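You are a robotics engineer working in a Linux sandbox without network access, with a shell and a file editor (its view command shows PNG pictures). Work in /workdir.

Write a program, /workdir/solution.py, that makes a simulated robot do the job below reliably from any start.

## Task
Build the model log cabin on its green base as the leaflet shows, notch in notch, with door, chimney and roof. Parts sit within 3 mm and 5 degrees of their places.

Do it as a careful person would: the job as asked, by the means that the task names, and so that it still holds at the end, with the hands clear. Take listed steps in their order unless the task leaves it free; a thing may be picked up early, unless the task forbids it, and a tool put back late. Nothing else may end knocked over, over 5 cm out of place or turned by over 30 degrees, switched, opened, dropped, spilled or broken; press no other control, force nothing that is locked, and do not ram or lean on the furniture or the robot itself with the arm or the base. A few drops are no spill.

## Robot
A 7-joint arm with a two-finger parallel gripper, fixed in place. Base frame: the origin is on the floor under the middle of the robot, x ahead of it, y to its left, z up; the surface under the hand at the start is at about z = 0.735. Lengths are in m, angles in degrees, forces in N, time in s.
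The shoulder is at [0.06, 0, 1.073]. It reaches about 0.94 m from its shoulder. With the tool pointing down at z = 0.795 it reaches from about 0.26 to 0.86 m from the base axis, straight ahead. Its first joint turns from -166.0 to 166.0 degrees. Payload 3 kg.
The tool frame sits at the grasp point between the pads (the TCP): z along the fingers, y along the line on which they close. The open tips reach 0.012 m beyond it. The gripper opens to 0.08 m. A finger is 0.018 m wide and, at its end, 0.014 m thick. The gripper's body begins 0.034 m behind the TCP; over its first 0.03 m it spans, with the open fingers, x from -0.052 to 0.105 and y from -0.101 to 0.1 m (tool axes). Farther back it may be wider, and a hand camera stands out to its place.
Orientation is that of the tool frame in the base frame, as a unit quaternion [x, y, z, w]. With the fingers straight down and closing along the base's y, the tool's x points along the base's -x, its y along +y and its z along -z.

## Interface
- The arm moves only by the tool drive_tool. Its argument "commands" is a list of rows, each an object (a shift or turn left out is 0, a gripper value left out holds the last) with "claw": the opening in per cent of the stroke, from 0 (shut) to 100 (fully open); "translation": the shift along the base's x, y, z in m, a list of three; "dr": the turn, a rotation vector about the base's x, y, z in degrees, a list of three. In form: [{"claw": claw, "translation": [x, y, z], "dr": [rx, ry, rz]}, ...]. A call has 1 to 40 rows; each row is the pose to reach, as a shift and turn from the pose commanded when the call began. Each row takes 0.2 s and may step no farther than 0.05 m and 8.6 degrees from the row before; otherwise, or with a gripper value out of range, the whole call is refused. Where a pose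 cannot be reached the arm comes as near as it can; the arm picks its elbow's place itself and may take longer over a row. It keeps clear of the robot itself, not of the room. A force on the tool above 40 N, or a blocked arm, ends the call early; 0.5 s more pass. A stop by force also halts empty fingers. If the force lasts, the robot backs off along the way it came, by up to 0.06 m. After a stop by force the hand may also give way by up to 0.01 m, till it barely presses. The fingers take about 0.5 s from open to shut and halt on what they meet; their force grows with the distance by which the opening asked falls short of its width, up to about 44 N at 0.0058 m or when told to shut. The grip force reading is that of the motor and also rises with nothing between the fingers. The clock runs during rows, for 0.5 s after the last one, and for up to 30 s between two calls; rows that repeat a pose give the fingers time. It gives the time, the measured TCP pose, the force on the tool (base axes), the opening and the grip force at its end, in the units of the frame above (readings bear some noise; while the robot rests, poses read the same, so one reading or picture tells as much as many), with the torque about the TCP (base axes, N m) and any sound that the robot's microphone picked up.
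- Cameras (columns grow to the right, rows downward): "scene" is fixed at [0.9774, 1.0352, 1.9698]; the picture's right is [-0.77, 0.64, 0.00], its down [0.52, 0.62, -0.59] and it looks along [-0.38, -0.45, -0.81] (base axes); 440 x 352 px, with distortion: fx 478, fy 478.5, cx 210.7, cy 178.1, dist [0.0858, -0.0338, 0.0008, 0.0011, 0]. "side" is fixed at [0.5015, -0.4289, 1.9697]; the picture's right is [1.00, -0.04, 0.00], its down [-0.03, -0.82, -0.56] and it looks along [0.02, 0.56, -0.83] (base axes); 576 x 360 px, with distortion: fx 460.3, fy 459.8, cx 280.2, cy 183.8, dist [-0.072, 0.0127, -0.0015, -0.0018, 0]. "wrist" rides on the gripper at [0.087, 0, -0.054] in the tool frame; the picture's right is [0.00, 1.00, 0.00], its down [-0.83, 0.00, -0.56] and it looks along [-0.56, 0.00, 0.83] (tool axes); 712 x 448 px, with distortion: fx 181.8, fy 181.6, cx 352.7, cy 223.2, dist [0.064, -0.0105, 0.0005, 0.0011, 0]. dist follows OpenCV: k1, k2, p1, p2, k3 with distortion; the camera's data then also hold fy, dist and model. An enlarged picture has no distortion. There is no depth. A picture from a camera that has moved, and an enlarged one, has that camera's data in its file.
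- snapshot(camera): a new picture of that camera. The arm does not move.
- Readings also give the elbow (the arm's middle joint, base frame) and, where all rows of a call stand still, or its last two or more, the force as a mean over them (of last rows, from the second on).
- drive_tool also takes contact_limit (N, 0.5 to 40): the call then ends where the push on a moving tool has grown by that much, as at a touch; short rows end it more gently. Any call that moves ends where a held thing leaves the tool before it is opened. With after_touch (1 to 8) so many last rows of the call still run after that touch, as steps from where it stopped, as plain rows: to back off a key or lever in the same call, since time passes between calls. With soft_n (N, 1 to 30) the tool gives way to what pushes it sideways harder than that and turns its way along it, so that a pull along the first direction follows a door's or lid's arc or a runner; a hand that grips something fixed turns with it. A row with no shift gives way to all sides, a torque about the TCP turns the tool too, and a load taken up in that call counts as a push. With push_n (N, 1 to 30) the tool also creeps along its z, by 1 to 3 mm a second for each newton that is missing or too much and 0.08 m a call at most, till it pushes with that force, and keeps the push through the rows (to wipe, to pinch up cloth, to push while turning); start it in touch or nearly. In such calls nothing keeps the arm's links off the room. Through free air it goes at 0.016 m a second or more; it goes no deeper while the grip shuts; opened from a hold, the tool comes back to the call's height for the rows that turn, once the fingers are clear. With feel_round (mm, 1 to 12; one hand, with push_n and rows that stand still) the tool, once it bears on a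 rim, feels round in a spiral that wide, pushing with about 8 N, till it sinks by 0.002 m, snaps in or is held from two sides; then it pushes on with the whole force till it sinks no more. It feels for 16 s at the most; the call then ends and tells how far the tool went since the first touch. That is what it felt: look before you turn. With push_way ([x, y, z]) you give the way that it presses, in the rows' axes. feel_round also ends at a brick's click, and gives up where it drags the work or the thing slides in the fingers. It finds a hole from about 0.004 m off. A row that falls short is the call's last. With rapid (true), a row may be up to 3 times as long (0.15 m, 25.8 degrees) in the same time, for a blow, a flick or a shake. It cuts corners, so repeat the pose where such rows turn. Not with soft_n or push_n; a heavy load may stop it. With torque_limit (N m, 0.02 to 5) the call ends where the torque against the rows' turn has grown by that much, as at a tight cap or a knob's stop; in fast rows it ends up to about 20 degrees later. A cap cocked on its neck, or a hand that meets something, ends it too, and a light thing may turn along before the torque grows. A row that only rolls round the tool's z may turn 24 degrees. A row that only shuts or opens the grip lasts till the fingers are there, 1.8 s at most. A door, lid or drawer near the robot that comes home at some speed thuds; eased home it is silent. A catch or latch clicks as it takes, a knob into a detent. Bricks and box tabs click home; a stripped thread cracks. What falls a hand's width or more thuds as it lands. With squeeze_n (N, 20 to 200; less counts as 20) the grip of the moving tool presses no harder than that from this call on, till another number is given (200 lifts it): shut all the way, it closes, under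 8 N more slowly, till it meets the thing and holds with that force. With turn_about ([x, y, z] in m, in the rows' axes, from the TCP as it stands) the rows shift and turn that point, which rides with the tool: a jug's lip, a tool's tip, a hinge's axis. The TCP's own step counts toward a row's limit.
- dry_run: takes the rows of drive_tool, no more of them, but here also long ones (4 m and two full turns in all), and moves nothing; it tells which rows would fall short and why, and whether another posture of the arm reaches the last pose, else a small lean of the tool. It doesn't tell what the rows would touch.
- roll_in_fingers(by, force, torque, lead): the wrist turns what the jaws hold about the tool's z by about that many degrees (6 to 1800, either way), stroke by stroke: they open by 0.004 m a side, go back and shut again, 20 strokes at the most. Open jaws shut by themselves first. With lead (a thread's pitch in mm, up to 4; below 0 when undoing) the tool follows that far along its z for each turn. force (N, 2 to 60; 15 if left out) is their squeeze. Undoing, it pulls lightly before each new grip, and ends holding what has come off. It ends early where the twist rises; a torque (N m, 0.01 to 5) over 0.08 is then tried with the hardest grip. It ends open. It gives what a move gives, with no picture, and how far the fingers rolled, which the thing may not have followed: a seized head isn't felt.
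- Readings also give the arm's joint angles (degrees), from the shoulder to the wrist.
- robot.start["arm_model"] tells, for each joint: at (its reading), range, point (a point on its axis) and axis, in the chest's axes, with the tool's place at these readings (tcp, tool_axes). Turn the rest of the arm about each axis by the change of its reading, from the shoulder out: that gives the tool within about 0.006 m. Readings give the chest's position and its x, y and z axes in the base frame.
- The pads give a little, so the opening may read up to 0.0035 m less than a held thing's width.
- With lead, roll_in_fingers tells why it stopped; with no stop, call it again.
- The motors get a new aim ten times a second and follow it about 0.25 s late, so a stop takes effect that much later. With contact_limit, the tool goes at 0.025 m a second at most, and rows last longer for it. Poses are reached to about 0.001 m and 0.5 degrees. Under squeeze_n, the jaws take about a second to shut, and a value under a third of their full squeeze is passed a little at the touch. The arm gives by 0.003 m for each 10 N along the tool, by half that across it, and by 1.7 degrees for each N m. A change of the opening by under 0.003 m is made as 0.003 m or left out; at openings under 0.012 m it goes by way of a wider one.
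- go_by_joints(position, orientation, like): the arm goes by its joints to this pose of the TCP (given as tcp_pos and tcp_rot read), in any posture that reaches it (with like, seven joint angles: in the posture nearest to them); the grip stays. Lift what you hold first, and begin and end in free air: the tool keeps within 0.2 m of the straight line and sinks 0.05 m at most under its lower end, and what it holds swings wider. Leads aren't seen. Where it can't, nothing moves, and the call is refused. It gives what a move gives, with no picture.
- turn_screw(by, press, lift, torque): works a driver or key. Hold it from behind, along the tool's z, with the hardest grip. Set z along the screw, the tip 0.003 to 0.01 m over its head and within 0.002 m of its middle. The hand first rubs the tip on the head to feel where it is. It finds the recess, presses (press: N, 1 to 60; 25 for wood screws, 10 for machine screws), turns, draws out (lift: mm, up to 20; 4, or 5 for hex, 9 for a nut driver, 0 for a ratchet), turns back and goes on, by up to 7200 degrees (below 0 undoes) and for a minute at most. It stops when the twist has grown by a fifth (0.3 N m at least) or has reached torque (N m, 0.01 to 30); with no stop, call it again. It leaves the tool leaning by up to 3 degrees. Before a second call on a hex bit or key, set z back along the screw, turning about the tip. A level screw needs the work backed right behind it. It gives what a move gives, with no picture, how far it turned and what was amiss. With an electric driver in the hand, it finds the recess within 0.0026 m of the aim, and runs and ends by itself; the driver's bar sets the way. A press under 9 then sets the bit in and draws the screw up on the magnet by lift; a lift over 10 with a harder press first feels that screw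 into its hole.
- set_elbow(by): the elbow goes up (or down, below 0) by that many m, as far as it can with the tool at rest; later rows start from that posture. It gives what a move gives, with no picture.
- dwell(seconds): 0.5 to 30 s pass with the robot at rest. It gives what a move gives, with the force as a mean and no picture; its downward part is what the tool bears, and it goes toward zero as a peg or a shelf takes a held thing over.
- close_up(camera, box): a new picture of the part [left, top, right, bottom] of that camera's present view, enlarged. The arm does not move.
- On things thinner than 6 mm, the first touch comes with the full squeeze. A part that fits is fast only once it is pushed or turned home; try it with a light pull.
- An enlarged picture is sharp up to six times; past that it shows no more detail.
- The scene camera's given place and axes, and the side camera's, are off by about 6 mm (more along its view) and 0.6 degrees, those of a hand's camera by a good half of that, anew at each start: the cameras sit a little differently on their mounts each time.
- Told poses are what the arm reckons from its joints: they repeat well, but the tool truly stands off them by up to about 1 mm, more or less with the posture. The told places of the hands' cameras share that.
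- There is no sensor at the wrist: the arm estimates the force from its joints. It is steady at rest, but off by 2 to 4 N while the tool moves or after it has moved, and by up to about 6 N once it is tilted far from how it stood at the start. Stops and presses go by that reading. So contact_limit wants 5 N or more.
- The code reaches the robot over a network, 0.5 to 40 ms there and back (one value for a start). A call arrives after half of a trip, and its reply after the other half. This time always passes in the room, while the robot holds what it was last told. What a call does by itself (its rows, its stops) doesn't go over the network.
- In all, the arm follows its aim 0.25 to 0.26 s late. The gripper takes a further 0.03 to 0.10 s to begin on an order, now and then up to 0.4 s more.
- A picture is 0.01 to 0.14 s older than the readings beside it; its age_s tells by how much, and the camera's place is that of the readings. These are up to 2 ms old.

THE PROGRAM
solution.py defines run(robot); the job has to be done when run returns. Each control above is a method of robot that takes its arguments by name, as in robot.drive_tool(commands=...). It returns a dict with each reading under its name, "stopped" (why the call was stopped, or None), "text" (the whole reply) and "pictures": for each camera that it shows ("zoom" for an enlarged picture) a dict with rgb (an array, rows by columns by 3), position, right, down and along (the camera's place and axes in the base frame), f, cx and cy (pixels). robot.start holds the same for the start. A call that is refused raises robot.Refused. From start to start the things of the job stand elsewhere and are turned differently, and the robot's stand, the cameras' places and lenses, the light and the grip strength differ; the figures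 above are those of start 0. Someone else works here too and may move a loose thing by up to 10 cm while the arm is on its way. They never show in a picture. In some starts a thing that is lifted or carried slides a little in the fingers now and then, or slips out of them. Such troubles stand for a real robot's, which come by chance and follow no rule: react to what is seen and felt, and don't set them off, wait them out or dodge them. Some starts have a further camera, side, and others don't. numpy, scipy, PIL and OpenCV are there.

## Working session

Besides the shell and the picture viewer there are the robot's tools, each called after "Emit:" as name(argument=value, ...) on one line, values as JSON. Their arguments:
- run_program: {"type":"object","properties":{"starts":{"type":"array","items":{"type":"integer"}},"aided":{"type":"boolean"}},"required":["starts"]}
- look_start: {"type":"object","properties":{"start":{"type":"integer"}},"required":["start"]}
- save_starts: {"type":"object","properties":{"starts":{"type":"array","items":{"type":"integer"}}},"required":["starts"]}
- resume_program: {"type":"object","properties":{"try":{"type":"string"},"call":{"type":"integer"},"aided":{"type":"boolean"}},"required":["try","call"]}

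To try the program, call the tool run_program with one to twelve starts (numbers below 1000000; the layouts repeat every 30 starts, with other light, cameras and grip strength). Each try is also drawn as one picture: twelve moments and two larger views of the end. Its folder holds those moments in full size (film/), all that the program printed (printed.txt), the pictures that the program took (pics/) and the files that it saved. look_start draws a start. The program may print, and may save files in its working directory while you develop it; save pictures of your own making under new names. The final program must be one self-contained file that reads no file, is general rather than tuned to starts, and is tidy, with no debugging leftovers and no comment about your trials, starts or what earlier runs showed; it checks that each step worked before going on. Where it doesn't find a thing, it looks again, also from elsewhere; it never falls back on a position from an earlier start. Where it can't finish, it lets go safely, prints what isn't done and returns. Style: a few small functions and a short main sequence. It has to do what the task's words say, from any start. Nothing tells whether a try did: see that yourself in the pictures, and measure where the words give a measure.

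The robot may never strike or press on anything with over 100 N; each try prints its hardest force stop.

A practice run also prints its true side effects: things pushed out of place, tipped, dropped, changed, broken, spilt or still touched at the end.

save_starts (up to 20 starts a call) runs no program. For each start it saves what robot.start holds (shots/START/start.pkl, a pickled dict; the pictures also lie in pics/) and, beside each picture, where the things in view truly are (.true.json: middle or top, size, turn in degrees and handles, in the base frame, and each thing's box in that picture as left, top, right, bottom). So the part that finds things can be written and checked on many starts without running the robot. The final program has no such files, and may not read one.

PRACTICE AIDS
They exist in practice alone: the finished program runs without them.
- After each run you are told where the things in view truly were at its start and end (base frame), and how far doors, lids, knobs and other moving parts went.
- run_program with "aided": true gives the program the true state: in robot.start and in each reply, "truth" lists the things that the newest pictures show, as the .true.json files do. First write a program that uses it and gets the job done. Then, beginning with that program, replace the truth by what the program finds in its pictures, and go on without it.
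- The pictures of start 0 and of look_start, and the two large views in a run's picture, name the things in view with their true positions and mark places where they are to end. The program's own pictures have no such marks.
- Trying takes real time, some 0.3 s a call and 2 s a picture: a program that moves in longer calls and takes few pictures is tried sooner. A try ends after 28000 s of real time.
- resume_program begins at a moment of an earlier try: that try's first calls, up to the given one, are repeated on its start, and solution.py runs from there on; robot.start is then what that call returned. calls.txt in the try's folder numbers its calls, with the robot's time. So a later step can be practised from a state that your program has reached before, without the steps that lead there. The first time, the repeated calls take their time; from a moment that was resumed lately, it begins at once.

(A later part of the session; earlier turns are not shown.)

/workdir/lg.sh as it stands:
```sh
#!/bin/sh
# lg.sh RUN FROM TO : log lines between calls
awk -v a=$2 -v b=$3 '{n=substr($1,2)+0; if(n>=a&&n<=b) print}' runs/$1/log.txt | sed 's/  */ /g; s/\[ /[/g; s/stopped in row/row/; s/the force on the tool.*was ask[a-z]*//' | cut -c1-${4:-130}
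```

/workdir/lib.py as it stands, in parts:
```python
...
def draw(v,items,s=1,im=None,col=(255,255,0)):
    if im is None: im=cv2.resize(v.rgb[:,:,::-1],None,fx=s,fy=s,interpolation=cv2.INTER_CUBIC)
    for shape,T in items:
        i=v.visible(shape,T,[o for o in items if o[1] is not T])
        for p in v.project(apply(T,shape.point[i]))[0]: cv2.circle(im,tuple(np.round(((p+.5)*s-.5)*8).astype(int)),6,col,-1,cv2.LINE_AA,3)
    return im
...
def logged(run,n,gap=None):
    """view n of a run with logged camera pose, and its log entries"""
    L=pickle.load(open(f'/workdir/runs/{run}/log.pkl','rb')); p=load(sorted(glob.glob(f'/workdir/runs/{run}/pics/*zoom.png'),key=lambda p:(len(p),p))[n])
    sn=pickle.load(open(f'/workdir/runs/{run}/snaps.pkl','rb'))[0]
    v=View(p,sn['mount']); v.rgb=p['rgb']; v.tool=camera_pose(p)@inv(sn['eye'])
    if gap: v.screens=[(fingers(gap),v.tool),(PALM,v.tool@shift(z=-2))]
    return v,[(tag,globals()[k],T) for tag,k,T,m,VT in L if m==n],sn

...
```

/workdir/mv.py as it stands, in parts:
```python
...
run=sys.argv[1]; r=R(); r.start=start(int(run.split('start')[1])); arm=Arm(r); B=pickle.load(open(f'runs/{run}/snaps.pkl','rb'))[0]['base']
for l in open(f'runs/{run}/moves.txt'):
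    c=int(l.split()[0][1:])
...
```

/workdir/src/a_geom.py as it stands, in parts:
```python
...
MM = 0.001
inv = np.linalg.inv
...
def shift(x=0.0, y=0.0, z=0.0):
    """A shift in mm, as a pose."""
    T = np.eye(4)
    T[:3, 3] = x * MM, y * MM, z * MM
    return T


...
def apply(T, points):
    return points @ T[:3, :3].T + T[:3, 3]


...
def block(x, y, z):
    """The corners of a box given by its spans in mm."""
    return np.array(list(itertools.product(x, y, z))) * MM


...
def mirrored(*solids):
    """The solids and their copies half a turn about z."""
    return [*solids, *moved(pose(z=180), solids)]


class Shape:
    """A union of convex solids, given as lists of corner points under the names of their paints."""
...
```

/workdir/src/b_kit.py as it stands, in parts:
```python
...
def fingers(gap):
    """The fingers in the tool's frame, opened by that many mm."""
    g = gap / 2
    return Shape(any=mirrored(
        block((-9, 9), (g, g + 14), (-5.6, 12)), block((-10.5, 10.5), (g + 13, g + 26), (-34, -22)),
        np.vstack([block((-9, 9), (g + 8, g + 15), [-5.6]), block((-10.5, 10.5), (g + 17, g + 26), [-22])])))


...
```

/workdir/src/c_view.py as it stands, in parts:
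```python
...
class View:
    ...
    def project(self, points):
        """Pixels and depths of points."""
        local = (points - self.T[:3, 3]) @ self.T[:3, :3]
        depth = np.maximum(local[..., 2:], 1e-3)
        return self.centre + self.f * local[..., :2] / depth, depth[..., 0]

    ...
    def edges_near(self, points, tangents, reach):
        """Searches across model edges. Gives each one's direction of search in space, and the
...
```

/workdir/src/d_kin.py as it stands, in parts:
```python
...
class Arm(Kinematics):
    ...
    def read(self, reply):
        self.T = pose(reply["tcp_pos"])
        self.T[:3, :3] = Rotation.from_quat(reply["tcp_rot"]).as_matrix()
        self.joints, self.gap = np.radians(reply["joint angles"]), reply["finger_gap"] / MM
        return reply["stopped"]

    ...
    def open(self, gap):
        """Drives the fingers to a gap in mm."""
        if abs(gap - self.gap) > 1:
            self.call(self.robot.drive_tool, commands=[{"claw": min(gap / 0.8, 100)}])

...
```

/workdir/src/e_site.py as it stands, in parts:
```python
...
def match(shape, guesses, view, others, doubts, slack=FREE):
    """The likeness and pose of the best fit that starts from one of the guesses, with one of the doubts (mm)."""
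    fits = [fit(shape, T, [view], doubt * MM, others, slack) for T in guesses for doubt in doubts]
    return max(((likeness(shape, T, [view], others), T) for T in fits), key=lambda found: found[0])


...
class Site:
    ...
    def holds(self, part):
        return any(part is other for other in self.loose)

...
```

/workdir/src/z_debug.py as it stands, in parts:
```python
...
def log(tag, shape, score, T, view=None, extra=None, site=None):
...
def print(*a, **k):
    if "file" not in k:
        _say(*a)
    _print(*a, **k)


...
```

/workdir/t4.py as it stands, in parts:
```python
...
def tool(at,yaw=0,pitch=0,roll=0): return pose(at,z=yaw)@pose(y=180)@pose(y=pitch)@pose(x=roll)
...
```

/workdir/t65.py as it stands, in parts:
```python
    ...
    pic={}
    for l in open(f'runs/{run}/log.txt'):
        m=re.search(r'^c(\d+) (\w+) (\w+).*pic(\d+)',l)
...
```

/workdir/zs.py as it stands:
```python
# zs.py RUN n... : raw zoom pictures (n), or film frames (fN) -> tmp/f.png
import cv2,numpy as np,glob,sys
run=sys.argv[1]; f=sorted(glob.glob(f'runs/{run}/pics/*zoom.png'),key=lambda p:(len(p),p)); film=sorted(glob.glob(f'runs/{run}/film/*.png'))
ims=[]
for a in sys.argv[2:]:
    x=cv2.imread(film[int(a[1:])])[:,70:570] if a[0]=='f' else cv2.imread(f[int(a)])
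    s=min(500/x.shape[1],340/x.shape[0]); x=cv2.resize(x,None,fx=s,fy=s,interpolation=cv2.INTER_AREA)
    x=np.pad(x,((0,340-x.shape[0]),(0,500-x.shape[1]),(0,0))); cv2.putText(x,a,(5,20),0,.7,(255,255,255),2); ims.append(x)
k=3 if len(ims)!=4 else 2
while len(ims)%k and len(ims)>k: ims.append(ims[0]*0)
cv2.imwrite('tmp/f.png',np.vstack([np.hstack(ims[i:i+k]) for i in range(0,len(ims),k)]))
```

```bash
cd /workdir && ls runs | tail -14; R=$(ls runs | grep start145); grep -n -E "!|Trying|TOPP|take" runs/$R/log.txt | sed 's/  */ /g' | cut -c1-170 | sed -n 1,80p
```

```text
047_start89
048_start121
048_start122
048_start123
048_start124
048_start127
048_start130
048_start134
048_start137
048_start140
048_start145
048_start148
048_start149
049_start123
5:c45 ! drive_tool stopped in row 18: the force on the tool passed its limit at 82 N (the [0.5, 0.1, 1.1] 0.0 []
26:c54 take long log 0.28 [-227.9 -69.5 -2.8 -179.3 -0.1 0. ] [ -0. 0. 4. 180. 0. 0.] 
35:c75 take long log 0.92 [-264.1 -119.4 -2.6 179.6 -0.6 -0.1] [-36.6 0. 4. 180. 0. 0. ] 
48:c96 take short log 1.03 [ 251.1 -70.8 1. -170.8 0.1 0. ] [ -0. -1.4 7.9 -170. -0. 0. ] 
59:c117 take short log 0.35 [ 251.5 -119.4 -2.7 -179.5 0.1 -0. ] [ -0. 0. 4. 180. 0. 0.] 
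69:c140 TOPPLED 4 -1
74:c147 take long log 0.35 [-227.3 -19.5 -3. 178.9 -0.2 -0. ] [ -0. 0. 4. 180. 0. 0.] 
87:c168 take ridge pole 1.35 [ 12.1 -159.8 -2.4 -179.4 0. 0. ] [ -0. 0. 8. 180. 0. 0.] 
95:c192 take long log 1.56 [-115. -237.5 -11.7 -178.3 -0.1 8.8] [-83. 0. 4. 180. 0. 0.] 
106:c214 take short log 0.37 [ 326.4 -178.5 -2.7 -179.7 0.1 10.1] [ -0. 0. 4. 180. 0. 0.] 
117:c234 Trying again: the short log is not where it was
122:c285 Trying again: the gable is not where it was
127:c343 Trying again: the gable is not where it was
132:c444 Trying again: no short log is in sight
139:c554 Trying again: the short log is not where it was
146:c632 take short log 0.93 [271.5 -20.9 -2.9 177.1 0.1 0. ] [ 20. 0.3 4. 175. 0. 0. ] 
147:c634 ! drive_tool stopped in row 1: the force on the tool changed by as much as was aske [0.1, 1.1, 1.5] 0.0299 []
148:c634 Trying again: stopped in row 1: the force on the tool changed by as much as was asked; the commanded pose now lies on the row's line, as far along as the tool go
153:c692 Trying again: the short log is not where it was
159:c762 take short log 1.62 [249.2 -22.3 0.8 176.4 -14.9 0.6] [ -2.1 0.7 7.7 174.8 -14.9 1.3] 
160:c764 ! drive_tool stopped in row 2: the force on the tool changed by as much as was aske [-0.4, -0.5, 4.4] 0.039 []
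161:c764 Trying again: stopped in row 2: the force on the tool changed by as much as was asked; the commanded pose now lies on the row's line, as far along as the tool go
168:c875 take short log 1.93 [ 273.2 -25. 0.5 179.4 -15. -179.6] [ 22.1 0. 7.7 180. -15. 180. ] 
169:c877 ! drive_tool stopped in row 2: the force on the tool changed by as much as was aske [-0.9, -1.3, 2.4] 0.039 []
170:c877 Trying again: stopped in row 2: the force on the tool changed by as much as was asked; the commanded pose now lies on the row's line, as far along as the tool go
176:c993 take short log 0.88 [251.3 -25.3 1.3 176.5 -0. -0.4] [ 0. 0.7 8. 175. 0. 0. ] 
177:c995 ! drive_tool stopped in row 2: the force on the tool changed by as much as was aske [-0.3, 0.7, 0.9] 0.039 []
178:c995 Trying again: stopped in row 2: the force on the tool changed by as much as was asked; the commanded pose now lies on the row's line, as far along as the tool go
183:c1079 Trying again: the short log is not where it was
188:c1136 take short log 1.89 [ 319.6 -29.4 1.7 -179.4 0.1 -0.4] [ 68. 0. 8. 180. 0. 0.] 
189:c1138 ! drive_tool stopped in row 2: the force on the tool changed by as much as was aske [-1.7, -0.9, 0.5] 0.039 []
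190:c1138 Trying again: stopped in row 2: the force on the tool changed by as much as was asked; the commanded pose now lies on the row's line, as far along as the tool g
197:c1172 take short log 2.1 [ 248.7 -104.4 1.4 172.4 0.2 -1.3] [ -0. -5.1 6.1 -140. -0. 0. ] 
214:c1195 take long log 0.39 [-227.8 30.3 -3. -177.6 -0.2 -0. ] [ -0. 0. 4. 180. 0. 0.] 
228:c1220 take long log 0.97 [-276.3 126.4 -5.1 -179.2 -3.3 -95.6] [-36.6 0. 4. 180. 0. 180. ] 
241:c1242 take chimney 0.27 [413.6 15.3 91.3 179.8 0.1 -77.1] [ -0. -0. 109. 180. 0. -90.] 
254:c1260 take chimney 0.31 [107.2 -0.1 109.8 179.7 -0.1 0.1] [ -0. 0. 109. 180. 0. 0.] 
263:c1278 take door 0.44 [-379.8 48.3 32.8 -179.9 0.2 -90. ] [ -0. -4. 52. 180. 0. -90.] 
274:c1303 take gable 5.32 [ 331. -0.8 0.7 -174. 15.2 -6. ] [ 80.1 7.7 3.9 90. 0. -15. ] 
276:c1309 ! drive_tool stopped in row 4: the held thing left the tool; the commanded pose is [-2.3, -0.2, -1.7] 0.0 []
277:c1309 Trying again: the gable slipped out of the fingers
284:c1325 take gable 5.49 [ 368.2 10.5 0.4 -173.8 15.3 13.9] [ 80.1 7.7 3.9 90. 0. -15. ] 
291:c1346 take gable 3.66 [233.6 -68.8 103.9 179.8 -45.1 -0.5] [ 38.8 0. 27.8 180. 45. 0. ] 
303:c1370 take gable 5.33 [ 334.6 49.4 0.2 -174.3 0.3 -5.2] [78. 8. 3.9 90. 0. 0. ] 
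304:c1374 ! drive_tool stopped in row 5: the held thing left the tool; the commanded pose is [-3.0, 1.1, 0.8] 0.0 []
305:c1374 Trying again: the gable slipped out of the fingers
314:c1391 take gable 5.35 [ 334.7 50.6 0.5 -174.1 0.4 -1.9] [78. 8. 3.9 90. 0. 0. ] 
316:c1399 ! drive_tool stopped in row 23: the held thing left the tool; the commanded pose is [-2.6, 0.1, -1.7] 0.0 []
317:c1399 Trying again: the gable slipped out of the fingers
326:c1414 take gable 5.82 [ 244.4 96.2 2. -174.5 0.5 60.6] [ 8.6 11. 19.7 90. 0. 0. ] 
333:c1436 take gable 3.02 [283. 30.4 70.9 180. -45.3 -90.4] [ 5.7 0. 36.7 180. 45. 0. ] 
349:c1478 take gable 0.77 [ -69.3 -0.2 109.1 -163.6 -0.1 -88.6] [ -0. 0. 35. 180. 0. 180.] 
364:c1500 take ridge pole 1.31 [-245.2 -52.9 -2.5 -179.4 -0.2 0.1] [ 0. 4. 6.9 150. 0. 0. ] 
376:c1521 take roof panel 1.22 [ 435.3 -87.5 2.1 179. -5.5 -164.5] [ -0. 0. 19. 180. 0. 180.] 
386:c1542 take roof panel 1.81 [-452.9 -75.7 5. 179.7 -20.4 64.5] [ -2.1 0. 22.7 180. -15. 0. ] 
```

```bash
cd /workdir && grep -H "passed its limit" runs/0[34]*/log.txt | sed 's/  */ /g' | cut -c1-170; R=048_start145; grep -E "^c4[1-7] " runs/$R/moves.txt; sed -n 43,48p runs/$R/calls.txt | cut -c1-400; for r in runs/048* runs/046*; do grep -m1 "! drive" $r/log.txt | cut -c1-60; done
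```

```text
runs/046_start61/log.txt:c33 ! drive_tool stopped in row 18: the force on the tool passed its limit at 40 N (the [0.9, 0.2, 0.9] 0.0 []
runs/046_start64/log.txt:c32 ! drive_tool stopped in row 17: the force on the tool passed its limit at 40 N (the [0.7, -0.4, 1.8] 0.0 []
runs/047_start89/log.txt:c33 ! drive_tool stopped in row 17: the force on the tool passed its limit at 40 N (the [-0.1, 1.8, -1.6] 0.0 []
runs/048_start145/log.txt:c45 ! drive_tool stopped in row 18: the force on the tool passed its limit at 82 N (the [0.5, 0.1, 1.1] 0.0 []
c41 drive 108.4 [34.9, 23.8, 0.1, 107.3, -0.3, 48.8, 0.2] [] [0.5807, 0.3633, 0.9319] [-1.1, 0.8, 2.0] 0.0
c42 go_by 110.2 [37.8, -2.1, 4.0, 138.7, 0.1, 43.2, 1.6] [42.0, -2.0, 0.0, 139.0, -0.0, 43.0, 2.0] [0.4201, 0.3219, 0.9627] [0.1, 0.5, 0.4] 0.0
c43 go_by 111.9 [47.8, -28.0, 0.9, 169.9, 0.5, 38.2, 3.2] [49.0, -28.0, -0.0, 170.0, 0.0, 38.0, 4.0] [0.268, 0.2348, 0.9326] [1.6, 0.3, 0.6] 0.0
c44 drive 113.8 [47.4, 11.4, 0.2, 168.6, -3.3, -0.2, 6.1] [] [0.2682, 0.2357, 0.7761] [0.9, 0.6, 1.6] 0.0
c45 drive 117.8 [48.7, 19.3, -0.9, 166.3, -3.2, -5.7, 6.1] [] [0.2682, 0.2359, 0.7467] [0.5, 0.1, 1.1] 0.0
c46 drive 119.0 [44.9, 2.8, 3.3, 170.3, -1.2, 6.8, 4.5] [] [0.2682, 0.2358, 0.8062] [-0.4, 0.7, 1.8] 0.0
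c47 drive 123.5 [44.9, 2.9, 3.3, 170.2, -1.2, 6.8, 4.5] [] [0.2682, 0.2358, 0.8061] [-0.3, 0.8, 1.8] 0.039
43 111.9 s go_by_joints
44 113.8 s drive_tool
45 117.8 s drive_tool
46 119.0 s drive_tool
47 123.5 s drive_tool
48 124.4 s drive_tool
c67   ! drive_tool stopped in row 16: the force on the tool 
c51   ! drive_tool stopped in row 16: the force on the tool 
c92   ! drive_tool stopped in row 20: the force on the tool 
c39   ! drive_tool stopped in row 12: the force on the tool 
c58   ! drive_tool stopped in row 15: the force on the tool 
c33   ! drive_tool stopped in row 19: the force on the tool 
c65   ! drive_tool stopped in row 17: the force on the tool 
c79   ! drive_tool stopped in row 17: the force on the tool 
c45   ! drive_tool stopped in row 16: the force on the tool 
c45   ! drive_tool stopped in row 18: the force on the tool 
c101   ! drive_tool stopped in row 16: the force on the tool
c33   ! drive_tool stopped in row 14: the force on the tool 
c32   ! drive_tool stopped in row 17: the force on the tool 
c34   ! drive_tool stopped in row 17: the force on the tool 
c32   ! drive_tool stopped in row 16: the force on the tool 
c28   ! drive_tool stopped in row 16: the force on the tool 
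c43   ! drive_tool stopped in row 19: the force on the tool 
c33   ! drive_tool stopped in row 18: the force on the tool 
c34   ! drive_tool stopped in row 15: the force on the tool 
c32   ! drive_tool stopped in row 15: the force on the tool 
c32   ! drive_tool stopped in row 17: the force on the tool 
c41   ! drive_tool stopped in row 14: the force on the tool 
c41   ! drive_tool stopped in row 16: the force on the tool 
c32   ! drive_tool stopped in row 17: the force on the tool 
```

```bash
cd /workdir; for r in runs/048* runs/046* runs/047*; do echo $r $(grep -m1 " setup" $r/log.txt | sed 's/  */ /g'| cut -c1-130) $(grep -m1 "! drive" $r/log.txt | cut -c40-100); done
```

```text
runs/048_start121 c68 setup 0 [530.8 358.4 762.8 0. -0. -44.9] [-1.8 0.9 -2.3 0.1 0.2 -0.2] he force on the tool changed by as much as was ask [1.3, 0.2,
runs/048_start122 c52 setup 0 [419.3 472.4 762.2 0. -0. -46.2] [ 2.3 2.9 -3.8 0.2 0.4 -0.1] he force on the tool changed by as much as was ask [0.3, -1.8
runs/048_start123 c93 setup 0 [528.2 77.4 762.4 0. 0. -90. ] [-0.1 2.8 6.6 -0.1 0.2 0.3] he force on the tool changed by as much as was ask [-3.8, 2.3
runs/048_start124 c40 setup 0 [530.9 427.8 762.3 0. -0. -45. ] [ -5.8 3.6 -10.2 -0.7 0.2 -0.3] he force on the tool changed by as much as was ask [0.3, -1.4
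runs/048_start127 c59 setup 0 [356.6 457.4 762.6 -0. -0. -44.9] [-1. 2.3 -3.7 -0.2 0.2 0.1] he force on the tool changed by as much as was ask [1.5, 0.6,
runs/048_start130 c34 setup 0 [461. 427. 762. 0. -0. -45.1] [-2.4 -0.7 2.9 -0.1 0.5 0. ] he force on the tool changed by as much as was ask [1.5, -1.8
runs/048_start134 c66 setup 0 [531.7 357.2 762.8 0. -0. -45. ] [-0.9 3.9 1.8 -0.2 -0.2 -0.2] he force on the tool changed by as much as was ask [-0.3, 0.8
runs/048_start137 c80 setup 0 [528.2 26.9 762.4 0. -0. -90. ] [ 0.3 1. 0.8 -0.4 0.4 -0.1] he force on the tool changed by as much as was ask [-2.9, -2.
runs/048_start140 c46 setup 0 [531.3 427.9 762.3 0. -0. -45. ] [ 2. 0.4 -1.5 -0.4 -0.1 -0.1] he force on the tool changed by as much as was ask [-2.1, -2.
runs/048_start145 c46 setup 0 [354. 462.2 761.7 -0. -0. -45. ] [ 0.9 3.2 5. -0.5 0.1 0. ] he force on the tool passed its limit at 82 N (the [0.5, 0.1,
runs/048_start148 c102 setup 0 [425.4 391.6 762.4 -0. -0. -45. ] [-0.1 1.4 -0.1 -0.3 0. 0. ] the force on the tool changed by as much as was ask [1.4, -1.
runs/048_start149 c34 setup 0 [ 528.1 -122.9 762.7 0. -0. -90. ] [-2.4 3.1 -7. -0.2 -0.1 0.4] he force on the tool changed by as much as was ask [-0.3, 0.1
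runs/046_start43 c33 setup 0 [460.4 498.3 762.2 0. -0. -45. ] [ 2.5 -1.5 0.1 -0.4 0.1 -0.2] he force on the tool changed by as much as was ask [-1.2, -0.
runs/046_start44 c35 setup 0 [531.2 358. 763.2 0. -0. -44.9] [ 0.4 0.5 -1.7 -0. 0.3 -0.3] he force on the tool changed by as much as was ask [0.3, -1.0
runs/046_start46 c33 setup 0 [677.9 -72.6 762.1 0. -0. -90. ] [ 2.2 2.2 -1.8 -0.3 -0.1 0.2] he force on the tool changed by as much as was ask [-1.0, 0.6
runs/046_start48 c29 setup 0 [463. 424.6 762.5 0. -0. -45.5] [ 2.2 0.7 -5.3 0.1 0.3 0. ] he force on the tool changed by as much as was ask [-1.1, 1.0
runs/046_start50 c44 setup 0 [531.1 427.4 762.6 0. -0. -45. ] [ 1.1 -3.2 0.9 -0.3 0.3 -0.1] he force on the tool changed by as much as was ask [-2.9, -3.
runs/046_start61 c34 setup 0 [531.3 357.3 765.4 0. -0. -44.9] [-0.4 5.9 -0.8 0. 0. 0.2] he force on the tool passed its limit at 40 N (the [0.9, 0.2,
runs/046_start62 c35 setup 0 [419.4 472.3 762.4 0. -0. -46.1] [ 2.1 -0.5 -4.8 0. 0.3 0. ] he force on the tool changed by as much as was ask [-0.7, -0.
runs/046_start63 c33 setup 0 [528.5 76.8 762.4 0. -0. -90. ] [-2.3 -1.6 -5.2 -0.3 -0.2 0.5] he force on the tool changed by as much as was ask [-0.9, -1.
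runs/046_start64 c33 setup 0 [530.7 427.7 762.6 0. -0. -45. ] [ 0.4 0.3 2.1 -0.3 0.4 -0.1] he force on the tool passed its limit at 40 N (the [0.7, -0.4
runs/046_start65 c42 setup 0 [390.1 499.1 762.3 0. -0. -44.9] [-0.7 1. -7.9 -0. 0.2 0.1] he force on the tool changed by as much as was ask [-0.4, 1.3
runs/046_start66 c42 setup 0 [460. 428. 763. 0. -0. -44.9] [ 0.2 1.6 -3.1 -0.1 0.3 0.3] he force on the tool changed by as much as was ask [1.0, 1.6,
runs/046_start68 c33 setup 0 [394.4 420. 762.1 0. -0. -44.9] [-2.7 -1.2 -3.9 -0.1 0.1 -0.3] he force on the tool changed by as much as was ask [0.5, 0.7,
runs/047_start69 c85 setup 0 [495.1 463.9 762.6 0. -0. -44.9] [-3.7 1.2 -1.3 -0.2 0.3 -0.1] he force on the tool changed by as much as was ask [-0.1, -0.
runs/047_start70 c40 setup 0 [460.4 427.5 762.2 0. -0. -45. ] [ 6.3 1.2 -1.5 -0.2 -0.1 -0.2] he force on the tool changed by as much as was ask [-0.8, -1.
runs/047_start72 c60 setup 0 [531.1 498.8 762. 0. -0. -45. ] [ 0.6 1.9 -4.5 0.2 0.1 0.3] he force on the tool changed by as much as was ask [-0.7, -1.
runs/047_start77 c64 setup 0 [527.9 26.6 762.5 0. -0. -90.1] [ 1.2 -0.7 -1.3 -0.1 -0. -0.5] he force on the tool changed by as much as was ask [-0.5, -0.
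runs/047_start82 c43 setup 0 [425. 392.4 762.2 0. -0. -45. ] [ 1.3 1.9 1.5 0.1 -0.4 0.1] he force on the tool changed by as much as was ask [0.2, -4.9
runs/047_start83 c51 setup 0 [460.3 427.6 762.4 0. -0. -45. ] [-3.6 -2.9 -0.4 -0.1 0. 0.1] he force on the tool changed by as much as was ask [-1.0, -1.
runs/047_start84 c43 setup 0 [528.3 27.4 762.1 0. -0. -90. ] [-0.3 -0.1 -7.6 0.2 0.4 -0.2] he force on the tool changed by as much as was ask [1.2, 0.8,
runs/047_start85 c88 setup 0 [354.7 463.1 762.5 0. -0. -45. ] [ 2.9 3. -3.3 0.1 0.2 -0.1] he force on the tool changed by as much as was ask [-0.9, 0.3
runs/047_start86 c46 setup 0 [495.9 321.6 762.3 0. -0. -45. ] [-4. 0.6 3.3 -0. -0.1 -0. ] he force on the tool changed by as much as was ask [-0.8, 0.5
runs/047_start87 c62 setup 0 [494.9 391.7 761.8 -0. 0. -45. ] [ 1.2 -1.4 -8.2 -0.1 -0.2 -0.2] he force on the tool changed by as much as was ask [-1.2, -1.
runs/047_start88 c65 setup 0 [425.5 392.5 762.8 0. -0. -45. ] [-0.8 2.9 1.6 0.1 0.1 -0.4] he force on the tool changed by as much as was ask [0.8, 0.2,
runs/047_start89 c34 setup 0 [ 528.5 -122.9 762.5 0. -0. -90. ] [-0.7 -2.7 -4.9 0.2 -0.1 -0.3] he force on the tool passed its limit at 40 N (the [-0.1, 1.8
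```

```bash
cd /workdir && ls runs/048_start145; cat runs/048_start145/printed.txt | head -30; for r in 046_start61 046_start64 047_start89; do grep -E "^c3[1-4] " runs/$r/moves.txt; done
```

```text
calls.txt
film
film.png
log.pkl
log.txt
moves.txt
pics
printed.txt
snaps.pkl
solution.py
TOPPLED 4 -1
Trying again: the short log is not where it was
Trying again: the gable is not where it was
Trying again: the gable is not where it was
Trying again: no short log is in sight
Trying again: the short log is not where it was
Trying again: stopped in row 1: the force on the tool changed by as much as was asked; the commanded pose now lies on the row's line, as far along as the tool got
Trying again: the short log is not where it was
Trying again: stopped in row 2: the force on the tool changed by as much as was asked; the commanded pose now lies on the row's line, as far along as the tool got
Trying again: stopped in row 2: the force on the tool changed by as much as was asked; the commanded pose now lies on the row's line, as far along as the tool got
Trying again: stopped in row 2: the force on the tool changed by as much as was asked; the commanded pose now lies on the row's line, as far along as the tool got
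Trying again: the short log is not where it was
Trying again: stopped in row 2: the force on the tool changed by as much as was asked; the commanded pose now lies on the row's line, as far along as the tool got
Trying again: the gable slipped out of the fingers
Trying again: the gable slipped out of the fingers
Trying again: the gable slipped out of the fingers
c31 go_by 94.4 [23.8, -13.4, 0.5, 156.9, 0.2, 36.3, -20.7] [24.0, -13.0, 0.0, 157.0, -0.0, 36.0, -21.0] [0.4154, 0.1606, 0.9326] [1.0, 1.7, 0.4] 0.0
c32 drive 96.5 [23.6, 16.2, 0.5, 156.0, -1.4, 7.9, -19.4] [] [0.4145, 0.1606, 0.7772] [0.4, 0.7, 1.2] 0.0
c33 drive 100.4 [23.5, 22.1, 0.3, 154.3, -1.7, 3.5, -19.3] [] [0.4153, 0.1601, 0.7504] [0.9, 0.2, 0.9] 0.0
c34 drive 101.7 [22.6, 9.9, 1.4, 157.1, -1.2, 13.0, -19.7] [] [0.4157, 0.1603, 0.8075] [0.7, -0.4, -0.6] 0.0
c31 drive 93.3 [56.5, 18.8, 0.7, 149.6, 0.0, 12.0, 12.6] [] [0.2894, 0.3575, 0.7785] [0.0, -0.9, 2.3] 0.0
c32 drive 97.2 [56.8, 24.8, 0.3, 148.0, -0.4, 7.3, 12.8] [] [0.2895, 0.3575, 0.7476] [0.7, -0.4, 1.8] 0.0
c33 drive 98.5 [56.3, 13.3, 0.8, 150.9, -0.3, 15.9, 12.8] [] [0.2895, 0.3571, 0.8076] [1.0, -0.3, 1.5] 0.0
c34 drive 104.4 [56.3, 13.3, 0.8, 150.9, -0.3, 15.9, 12.8] [] [0.2895, 0.3571, 0.8074] [1.0, -0.3, 1.5] 0.039
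c31 go_by 84.2 [-35.2, -29.2, -1.2, 171.1, -0.8, 37.9, -35.7] [-36.0, -29.0, -0.0, 171.0, 0.0, 38.0, -36.0] [0.3091, -0.1817, 0.9309] [-0.8, 0.7, 0.7] 0.0
c32 drive 86.9 [-35.5, 11.0, -0.8, 169.5, 0.3, -0.3, -36.3] [] [0.3081, -0.1831, 0.7757] [-0.4, 2.1, -1.2] 0.0
c33 drive 90.7 [-35.9, 18.9, -0.3, 167.5, 0.2, -6.3, -36.1] [] [0.3076, -0.1821, 0.7475] [-0.1, 1.8, -1.6] 0.0
c34 drive 92.0 [-34.7, 2.0, -1.7, 171.4, -0.6, 6.6, -35.6] [] [0.3076, -0.1823, 0.8066] [0.3, 2.0, -0.3] 0.0
```

```bash
cd /workdir && python zs.py 048_start145 7 8 9 12 14 16; ./lg.sh 048_start145 0 62 | grep pic
```

```text
c51 sight long log 0.77 [-227.5 -69.5 -7.1 -0.4 -0.2 -0. ] pic16
c53 sight long log 0.75 [-227.9 -69.5 -6.8 0.7 -0.1 0. ] pic17
c59 load long log 0.65 [-228. -68.9 32.6 0.9 -0.1 -0.1] [0.4 -0.6 0.6 0.2 0.2 -0.1] pic19
```

View /workdir/tmp/f.png

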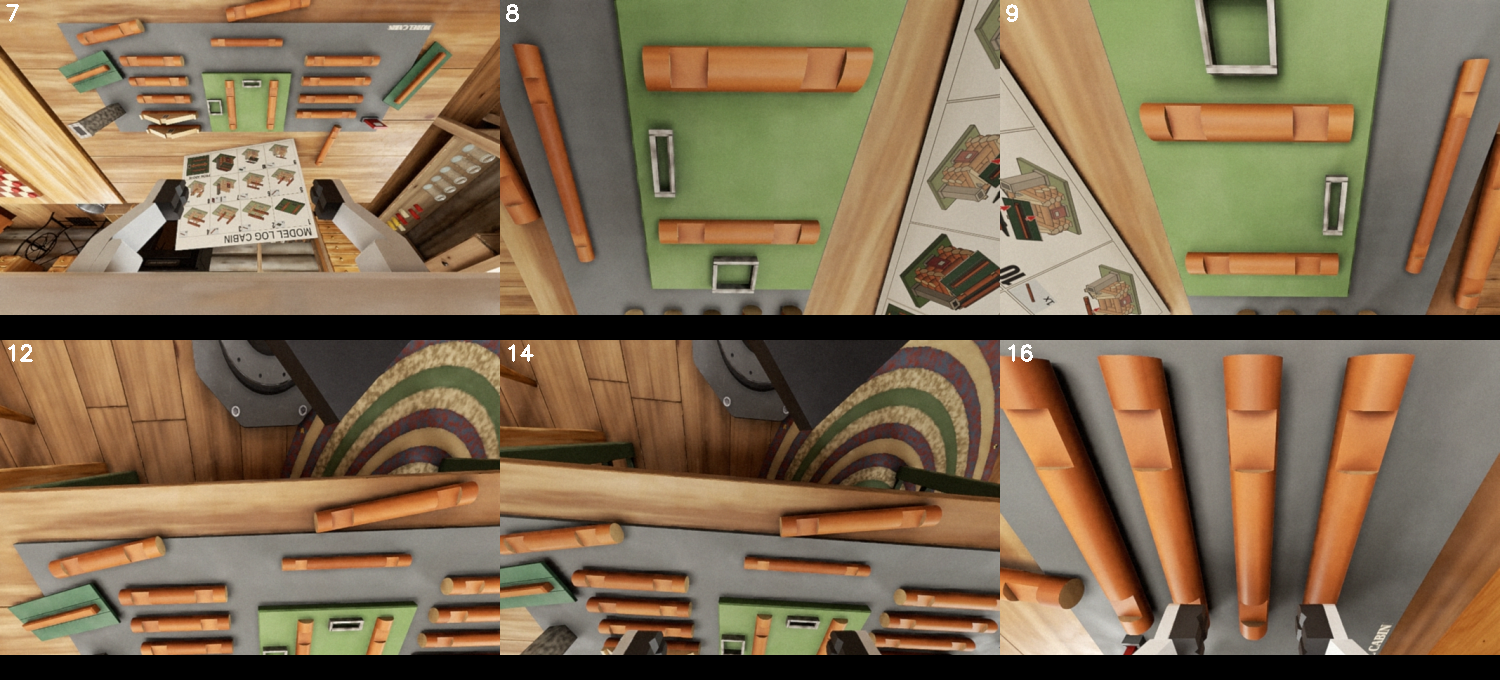

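```bash
cd /workdir && cat > t70.py <<'E'
exec(open('lib.py').read())
import re
ims=[]
for run in sorted(os.listdir('runs')):
    if run[:3] not in ('046','047','048'): continue
    gaps={int(l.split()[0][1:]):float(l.split()[-1])*1e3 for l in open(f'runs/{run}/moves.txt')}
    res=[]
    for l in [l for l in open(f'runs/{run}/log.txt') if ' sight ' in l or ' seated ' in l][:14]:
        c=int(l.split()[0][1:]); n=int(l.split('pic')[-1]); g=gaps[max(k for k in gaps if k<=c)]
        v,_,sn=logged(run,n)
        P=np.array([(9,s*(g/2+y),12) for s in (1,-1) for y in np.arange(2,9.1,1)])*MM
        W=apply(v.tool,P)
        if not v.holds(W).all(): continue
        across,off,st=v.edges_near(W,np.tile(v.tool[:3,1],(len(P),1)),4*MM)
        dz=off[:,0]/(across@v.tool[:3,2])/MM
        res.append((np.median(dz[:8]),np.median(dz[8:])))
        if len(res)==1 and len(ims)<12:
            px=v.project(W)[0]; c0=px[:8].mean(0).astype(int); im=draw(v,[(fingers(round(g)),v.tool)],1)
            im=np.pad(im,((80,80),(80,80),(0,0)))[c0[1]+40:c0[1]+160,c0[0]+20:c0[0]+140]; ims.append(cv2.resize(im,(250,250),interpolation=cv2.INTER_CUBIC))
    print(run,len(res),np.median(res,0).round(2) if res else '',np.round(np.mean(res,1),1)[:8].tolist() if res else '', round(sn['base'][2,3]*1e3,1))
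cv2.imwrite('tmp/f.png',np.vstack([np.hstack(ims[:6]),np.hstack(ims[6:12])]))
E
python t70.py
```

```text
046_start43 14 [-2.51 -2.64] [-2.6, -2.5, -2.6, -2.6, -2.6, -2.5, -2.6, -2.6] 762.2
046_start44 13 [-3.96 -3.89] [-4.0, -3.9, -3.9, -3.9, -4.0, -3.9, -4.0, -3.6] 763.2
046_start46 14 [-2.89 -2.94] [-2.9, -2.9, -2.9, -3.0, -1.4, -2.9, -2.9, -2.9] 762.1
046_start48 14 [-3.31 -3.33] [-3.4, -3.3, -3.2, -2.7, -3.3, -3.4, -3.3, -3.3] 762.5
046_start50 14 [-1.82 -1.91] [-1.8, -1.8, -1.8, -1.9, -1.8, -1.9, -1.9, -1.4] 762.6
046_start61 14 [-1.72 -0.82] [5.3, -6.6, -6.6, -5.7, 2.5, -6.6, 2.9, -3.3] 765.4
046_start62 14 [-3.1  -3.13] [-3.1, -3.1, -3.0, -3.0, -3.1, -3.1, -0.1, -3.2] 762.4
046_start63 14 [-3.27 -3.33] [-3.3, -3.4, -3.4, 0.9, -3.3, -3.3, -3.3, -3.3] 762.4
046_start64 14 [-2.71 -2.71] [-2.7, -2.6, -2.7, -2.7, -2.7, -2.7, -2.8, -1.3] 762.6
046_start65 14 [-2.99 -3.06] [-3.0, -3.0, -3.0, -3.1, -1.6, -2.9, -1.4, -3.1] 762.3
046_start66 14 [-3.26 -3.22] [-3.2, -3.3, -3.2, -3.2, -3.2, -3.3, -3.2, -3.3] 763.0
046_start68 11 [-3.28 -3.29] [-3.3, -3.2, -3.2, -3.4, -3.3, -3.3, -3.3, -3.3] 762.1
047_start69 14 [-2.36 -2.33] [-2.3, -2.3, -2.3, -2.3, -2.3, -2.4, -2.5, -2.3] 762.6
047_start70 14 [-3.14 -3.1 ] [-3.2, -3.1, -3.1, -3.1, -3.1, -3.2, -3.2, -3.2] 762.2
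047_start72 14 [-3.38 -3.3 ] [-3.4, -3.4, -3.3, -2.6, -3.0, -1.4, -3.4, -3.3] 762.0
047_start77 14 [-2.89 -3.05] [-3.0, -3.0, -2.9, -3.0, -0.5, -3.0, -3.0, -1.7] 762.5
047_start82 14 [-2.53 -2.5 ] [-2.5, -2.5, -2.6, -2.6, -2.4, -2.5, -2.5, -2.5] 762.2
047_start83 14 [-2.82 -2.9 ] [-2.8, -2.9, -2.8, -2.9, -3.0, -2.8, -2.9, -2.9] 762.4
047_start84 14 [-2.84 -2.81] [-2.9, -2.9, -2.8, -2.9, -2.8, -2.9, -2.8, -2.8] 762.1
047_start85 14 [-3.19 -3.24] [-3.2, -3.2, -3.3, -3.2, -3.2, -3.3, -3.2, -3.2] 762.5
047_start86 14 [-2.73 -2.8 ] [-2.9, -2.8, -2.9, -1.6, -2.7, -2.5, -2.7, -2.8] 762.3
047_start87 14 [-2.36 -2.51] [-2.4, -2.4, -2.4, -2.5, 0.5, -2.4, -2.4, -2.3] 761.8
047_start88 13 [-3.38 -3.32] [-3.4, -3.3, 1.0, -3.3, -3.3, -3.3, -3.4, -3.3] 762.8
047_start89 14 [-3.5 -3.5] [-3.5, -1.0, -3.5, -3.5, -3.5, -3.5, -3.5, -3.5] 762.5
048_start121 14 [-3.32 -3.43] [-3.4, -3.3, -3.3, -3.6, -3.3, -3.4, -3.4, -3.4] 762.8
048_start122 12 [-3.   -2.97] [-3.0, 1.0, -2.8, -3.0, -3.0, -3.0, -3.0, -3.0] 762.2
048_start123 14 [-3.48 -3.48] [-3.5, -3.5, -3.5, -3.5, -3.5, -3.5, -3.5, -3.4] 762.4
048_start124 14 [-3.2  -3.25] [-3.2, -3.2, -3.3, -3.2, -3.3, -3.3, -3.2, -3.2] 762.3
048_start127 14 [-3.07 -3.07] [-3.1, -3.1, -3.1, -3.0, -2.4, -3.0, -3.1, -3.1] 762.6
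048_start130 14 [-2.86 -2.81] [-3.0, -2.8, -2.8, -2.8, -2.8, -2.9, -2.8, -2.8] 762.0
048_start134 14 [-2.88 -2.84] [-2.9, -2.8, -2.8, -2.7, -2.9, -2.9, -2.8, -3.0] 762.8
048_start137 14 [-2.38 -2.41] [-2.4, -2.4, -2.4, -2.4, -2.4, -2.4, -2.4, -2.4] 762.4
048_start140 14 [-2.7  -2.72] [-2.7, -2.8, -2.7, -2.7, -2.7, -2.6, -2.7, -2.7] 762.3
048_start145 14 [-2.66 -2.65] [-2.7, -2.7, -2.7, -2.7, -2.5, -2.6, -1.3, -2.7] 761.7
048_start148 14 [-2.9  -2.88] [-2.9, -2.9, -2.9, -2.9, -2.8, -2.8, -2.9, -2.9] 762.4
048_start149 14 [-3.52 -3.55] [-3.5, -3.5, -3.5, -3.5, -3.3, -3.3, -3.5, -3.6] 762.7
```

View /workdir/tmp/f.png

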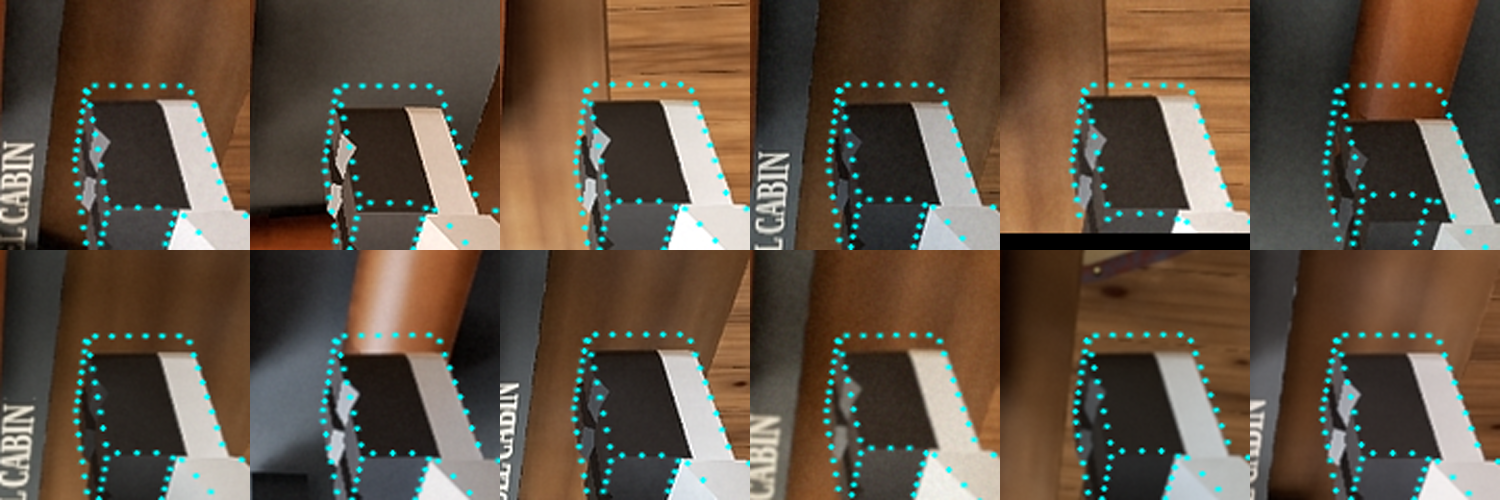

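```bash
cd /workdir && cat ed.py && cat > t71.py <<'E'
exec(open('lib.py').read())
def tips(gap):
    g=gap/2
    return Shape(grey=mirrored(block((-9,9),(g,g+9.5),(-5.6,9))), any=mirrored(block((-9,9),(g+9.5,g+13.5),(-5.6,9))))
rng=np.random.default_rng(0); allres=[]
for run in sorted(os.listdir('runs')):
    if run[:3] not in ('046','048'): continue
    gaps={int(l.split()[0][1:]):float(l.split()[-1])*1e3 for l in open(f'runs/{run}/moves.txt')}
    res=[]
    for l in [l for l in open(f'runs/{run}/log.txt') if ' sight ' in l or ' seated ' in l][:8]:
        c=int(l.split()[0][1:]); n=int(l.split('pic')[-1]); g=gaps[max(k for k in gaps if k<=c)]
        v,_,sn=logged(run,n); e=rng.uniform(-10,10); S=tips(g)
        if abs(v.tool[2,2])<.99 or not v.holds(apply(v.tool,np.array([(9,g/2+14,-8),(9,-g/2-14,-8)])*MM)).all(): continue
        v.T=v.tool@shift(z=e)@inv(v.tool)@v.T
        sc,T=match(S,[v.tool@shift(z=z) for z in range(-15,16,3)],v,(),[2],(1e-6,1e-6,0.02,1e-6,1e-6,1e-6))
        res.append((round((inv(v.tool)@T)[2,3]/MM-e+sn['base'][2,3]*1e3-762.4,1),round(sc,2)))
    print(run,res)
E
python t71.py | sed 's/np.float64//g; s/[(][(]/(/g; s/), (/ /g'
```

```text
def sub(p,*pairs):
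    p='/workdir/src/'+p+'.py'; s=open(p).read()
    for a,b in pairs:
        assert a in s,(p,a)
        s=s.replace(a,b)
    open(p,'w').write(s)
def between(p,a,b,new):
    p='/workdir/src/'+p+'.py'; s=open(p).read(); i=s.index(a); j=s.index(b,i) if b else len(s); open(p,'w').write(s[:i]+new+s[j:])
046_start43 [(0.2 0.41) 0.4 0.42) 0.2 0.43) -0.0 0.43))]
046_start44 [(-0.1 0.39) 0.0 0.39) -0.0 0.36) 0.1 0.37) -0.1 0.45) 0.2 0.4))]
046_start46 [(-0.3 0.46) -0.2 0.44) -0.2 0.41) -0.1 0.42) -0.3 0.47) -0.2 0.44) -0.3 0.45))]
046_start48 [(-0.3 0.43) -0.1 0.42) 0.1 0.4) -0.2 0.45) -0.1 0.43) -0.3 0.42))]
046_start50 [(1.5 0.43) 1.2 0.42))]
046_start61 [(-0.4 0.43) -0.2 0.41) -0.2 0.4) -0.3 0.44) -0.3 0.44) -0.4 0.43) -0.4 0.47))]
046_start62 [(-0.2 0.4) -0.1 0.38) -0.1 0.4) -0.2 0.39) -0.0 0.4) 0.3 0.38) -0.2 0.43))]
046_start63 [(-0.3 0.41) -0.2 0.4) -0.2 0.38) -0.4 0.44) -0.2 0.42) -0.4 0.42) -0.2 0.38))]
046_start64 [(0.2 0.41) 0.7 0.4) 0.4 0.4) 0.4 0.43) 0.3 0.43) 0.7 0.41))]
046_start65 [(-0.1 0.41) 0.0 0.38) -0.0 0.4) -0.1 0.35) 0.0 0.36) -0.1 0.43))]
046_start66 [(0.5 0.35) 0.1 0.44) 0.2 0.43) 0.5 0.4) 0.3 0.34) 0.5 0.36))]
046_start68 [(-0.6 0.39) -0.3 0.4) -0.6 0.43) -0.6 0.39))]
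048_start121 [(0.1 0.38) 0.3 0.39))]
048_start122 [(-0.1 0.4) -0.2 0.44) -0.2 0.43) -0.3 0.41) -0.3 0.39))]
048_start123 [(-0.4 0.45) -0.4 0.44) -0.2 0.43) -0.4 0.43))]
048_start124 [(-0.3 0.41) -0.1 0.42) -0.1 0.4) -0.3 0.42))]
048_start127 [(0.0 0.4) 0.4 0.39) 0.4 0.38) 0.3 0.42))]
048_start130 [(-0.2 0.43) -0.4 0.31) -0.4 0.32) -0.2 0.3))]
048_start134 [(0.4 0.4) 0.7 0.41) 0.8 0.42) 0.5 0.44) 0.5 0.42) 0.6 0.39) 0.3 0.44))]
048_start137 [(0.5 0.43) 0.4 0.42) 0.5 0.41) 0.7 0.42) 0.7 0.41))]
048_start140 [(0.2 0.42) 0.2 0.4) 0.3 0.4) 0.3 0.41))]
048_start145 [(-0.3 0.41) -0.4 0.4) -0.3 0.4) -0.1 0.41))]
048_start148 [(0.1 0.37) 0.2 0.35) 0.1 0.4) 0.5 0.33))]
048_start149 [(-0.2 0.42) -0.3 0.38) -0.2 0.38) 0.2 0.37))]
```

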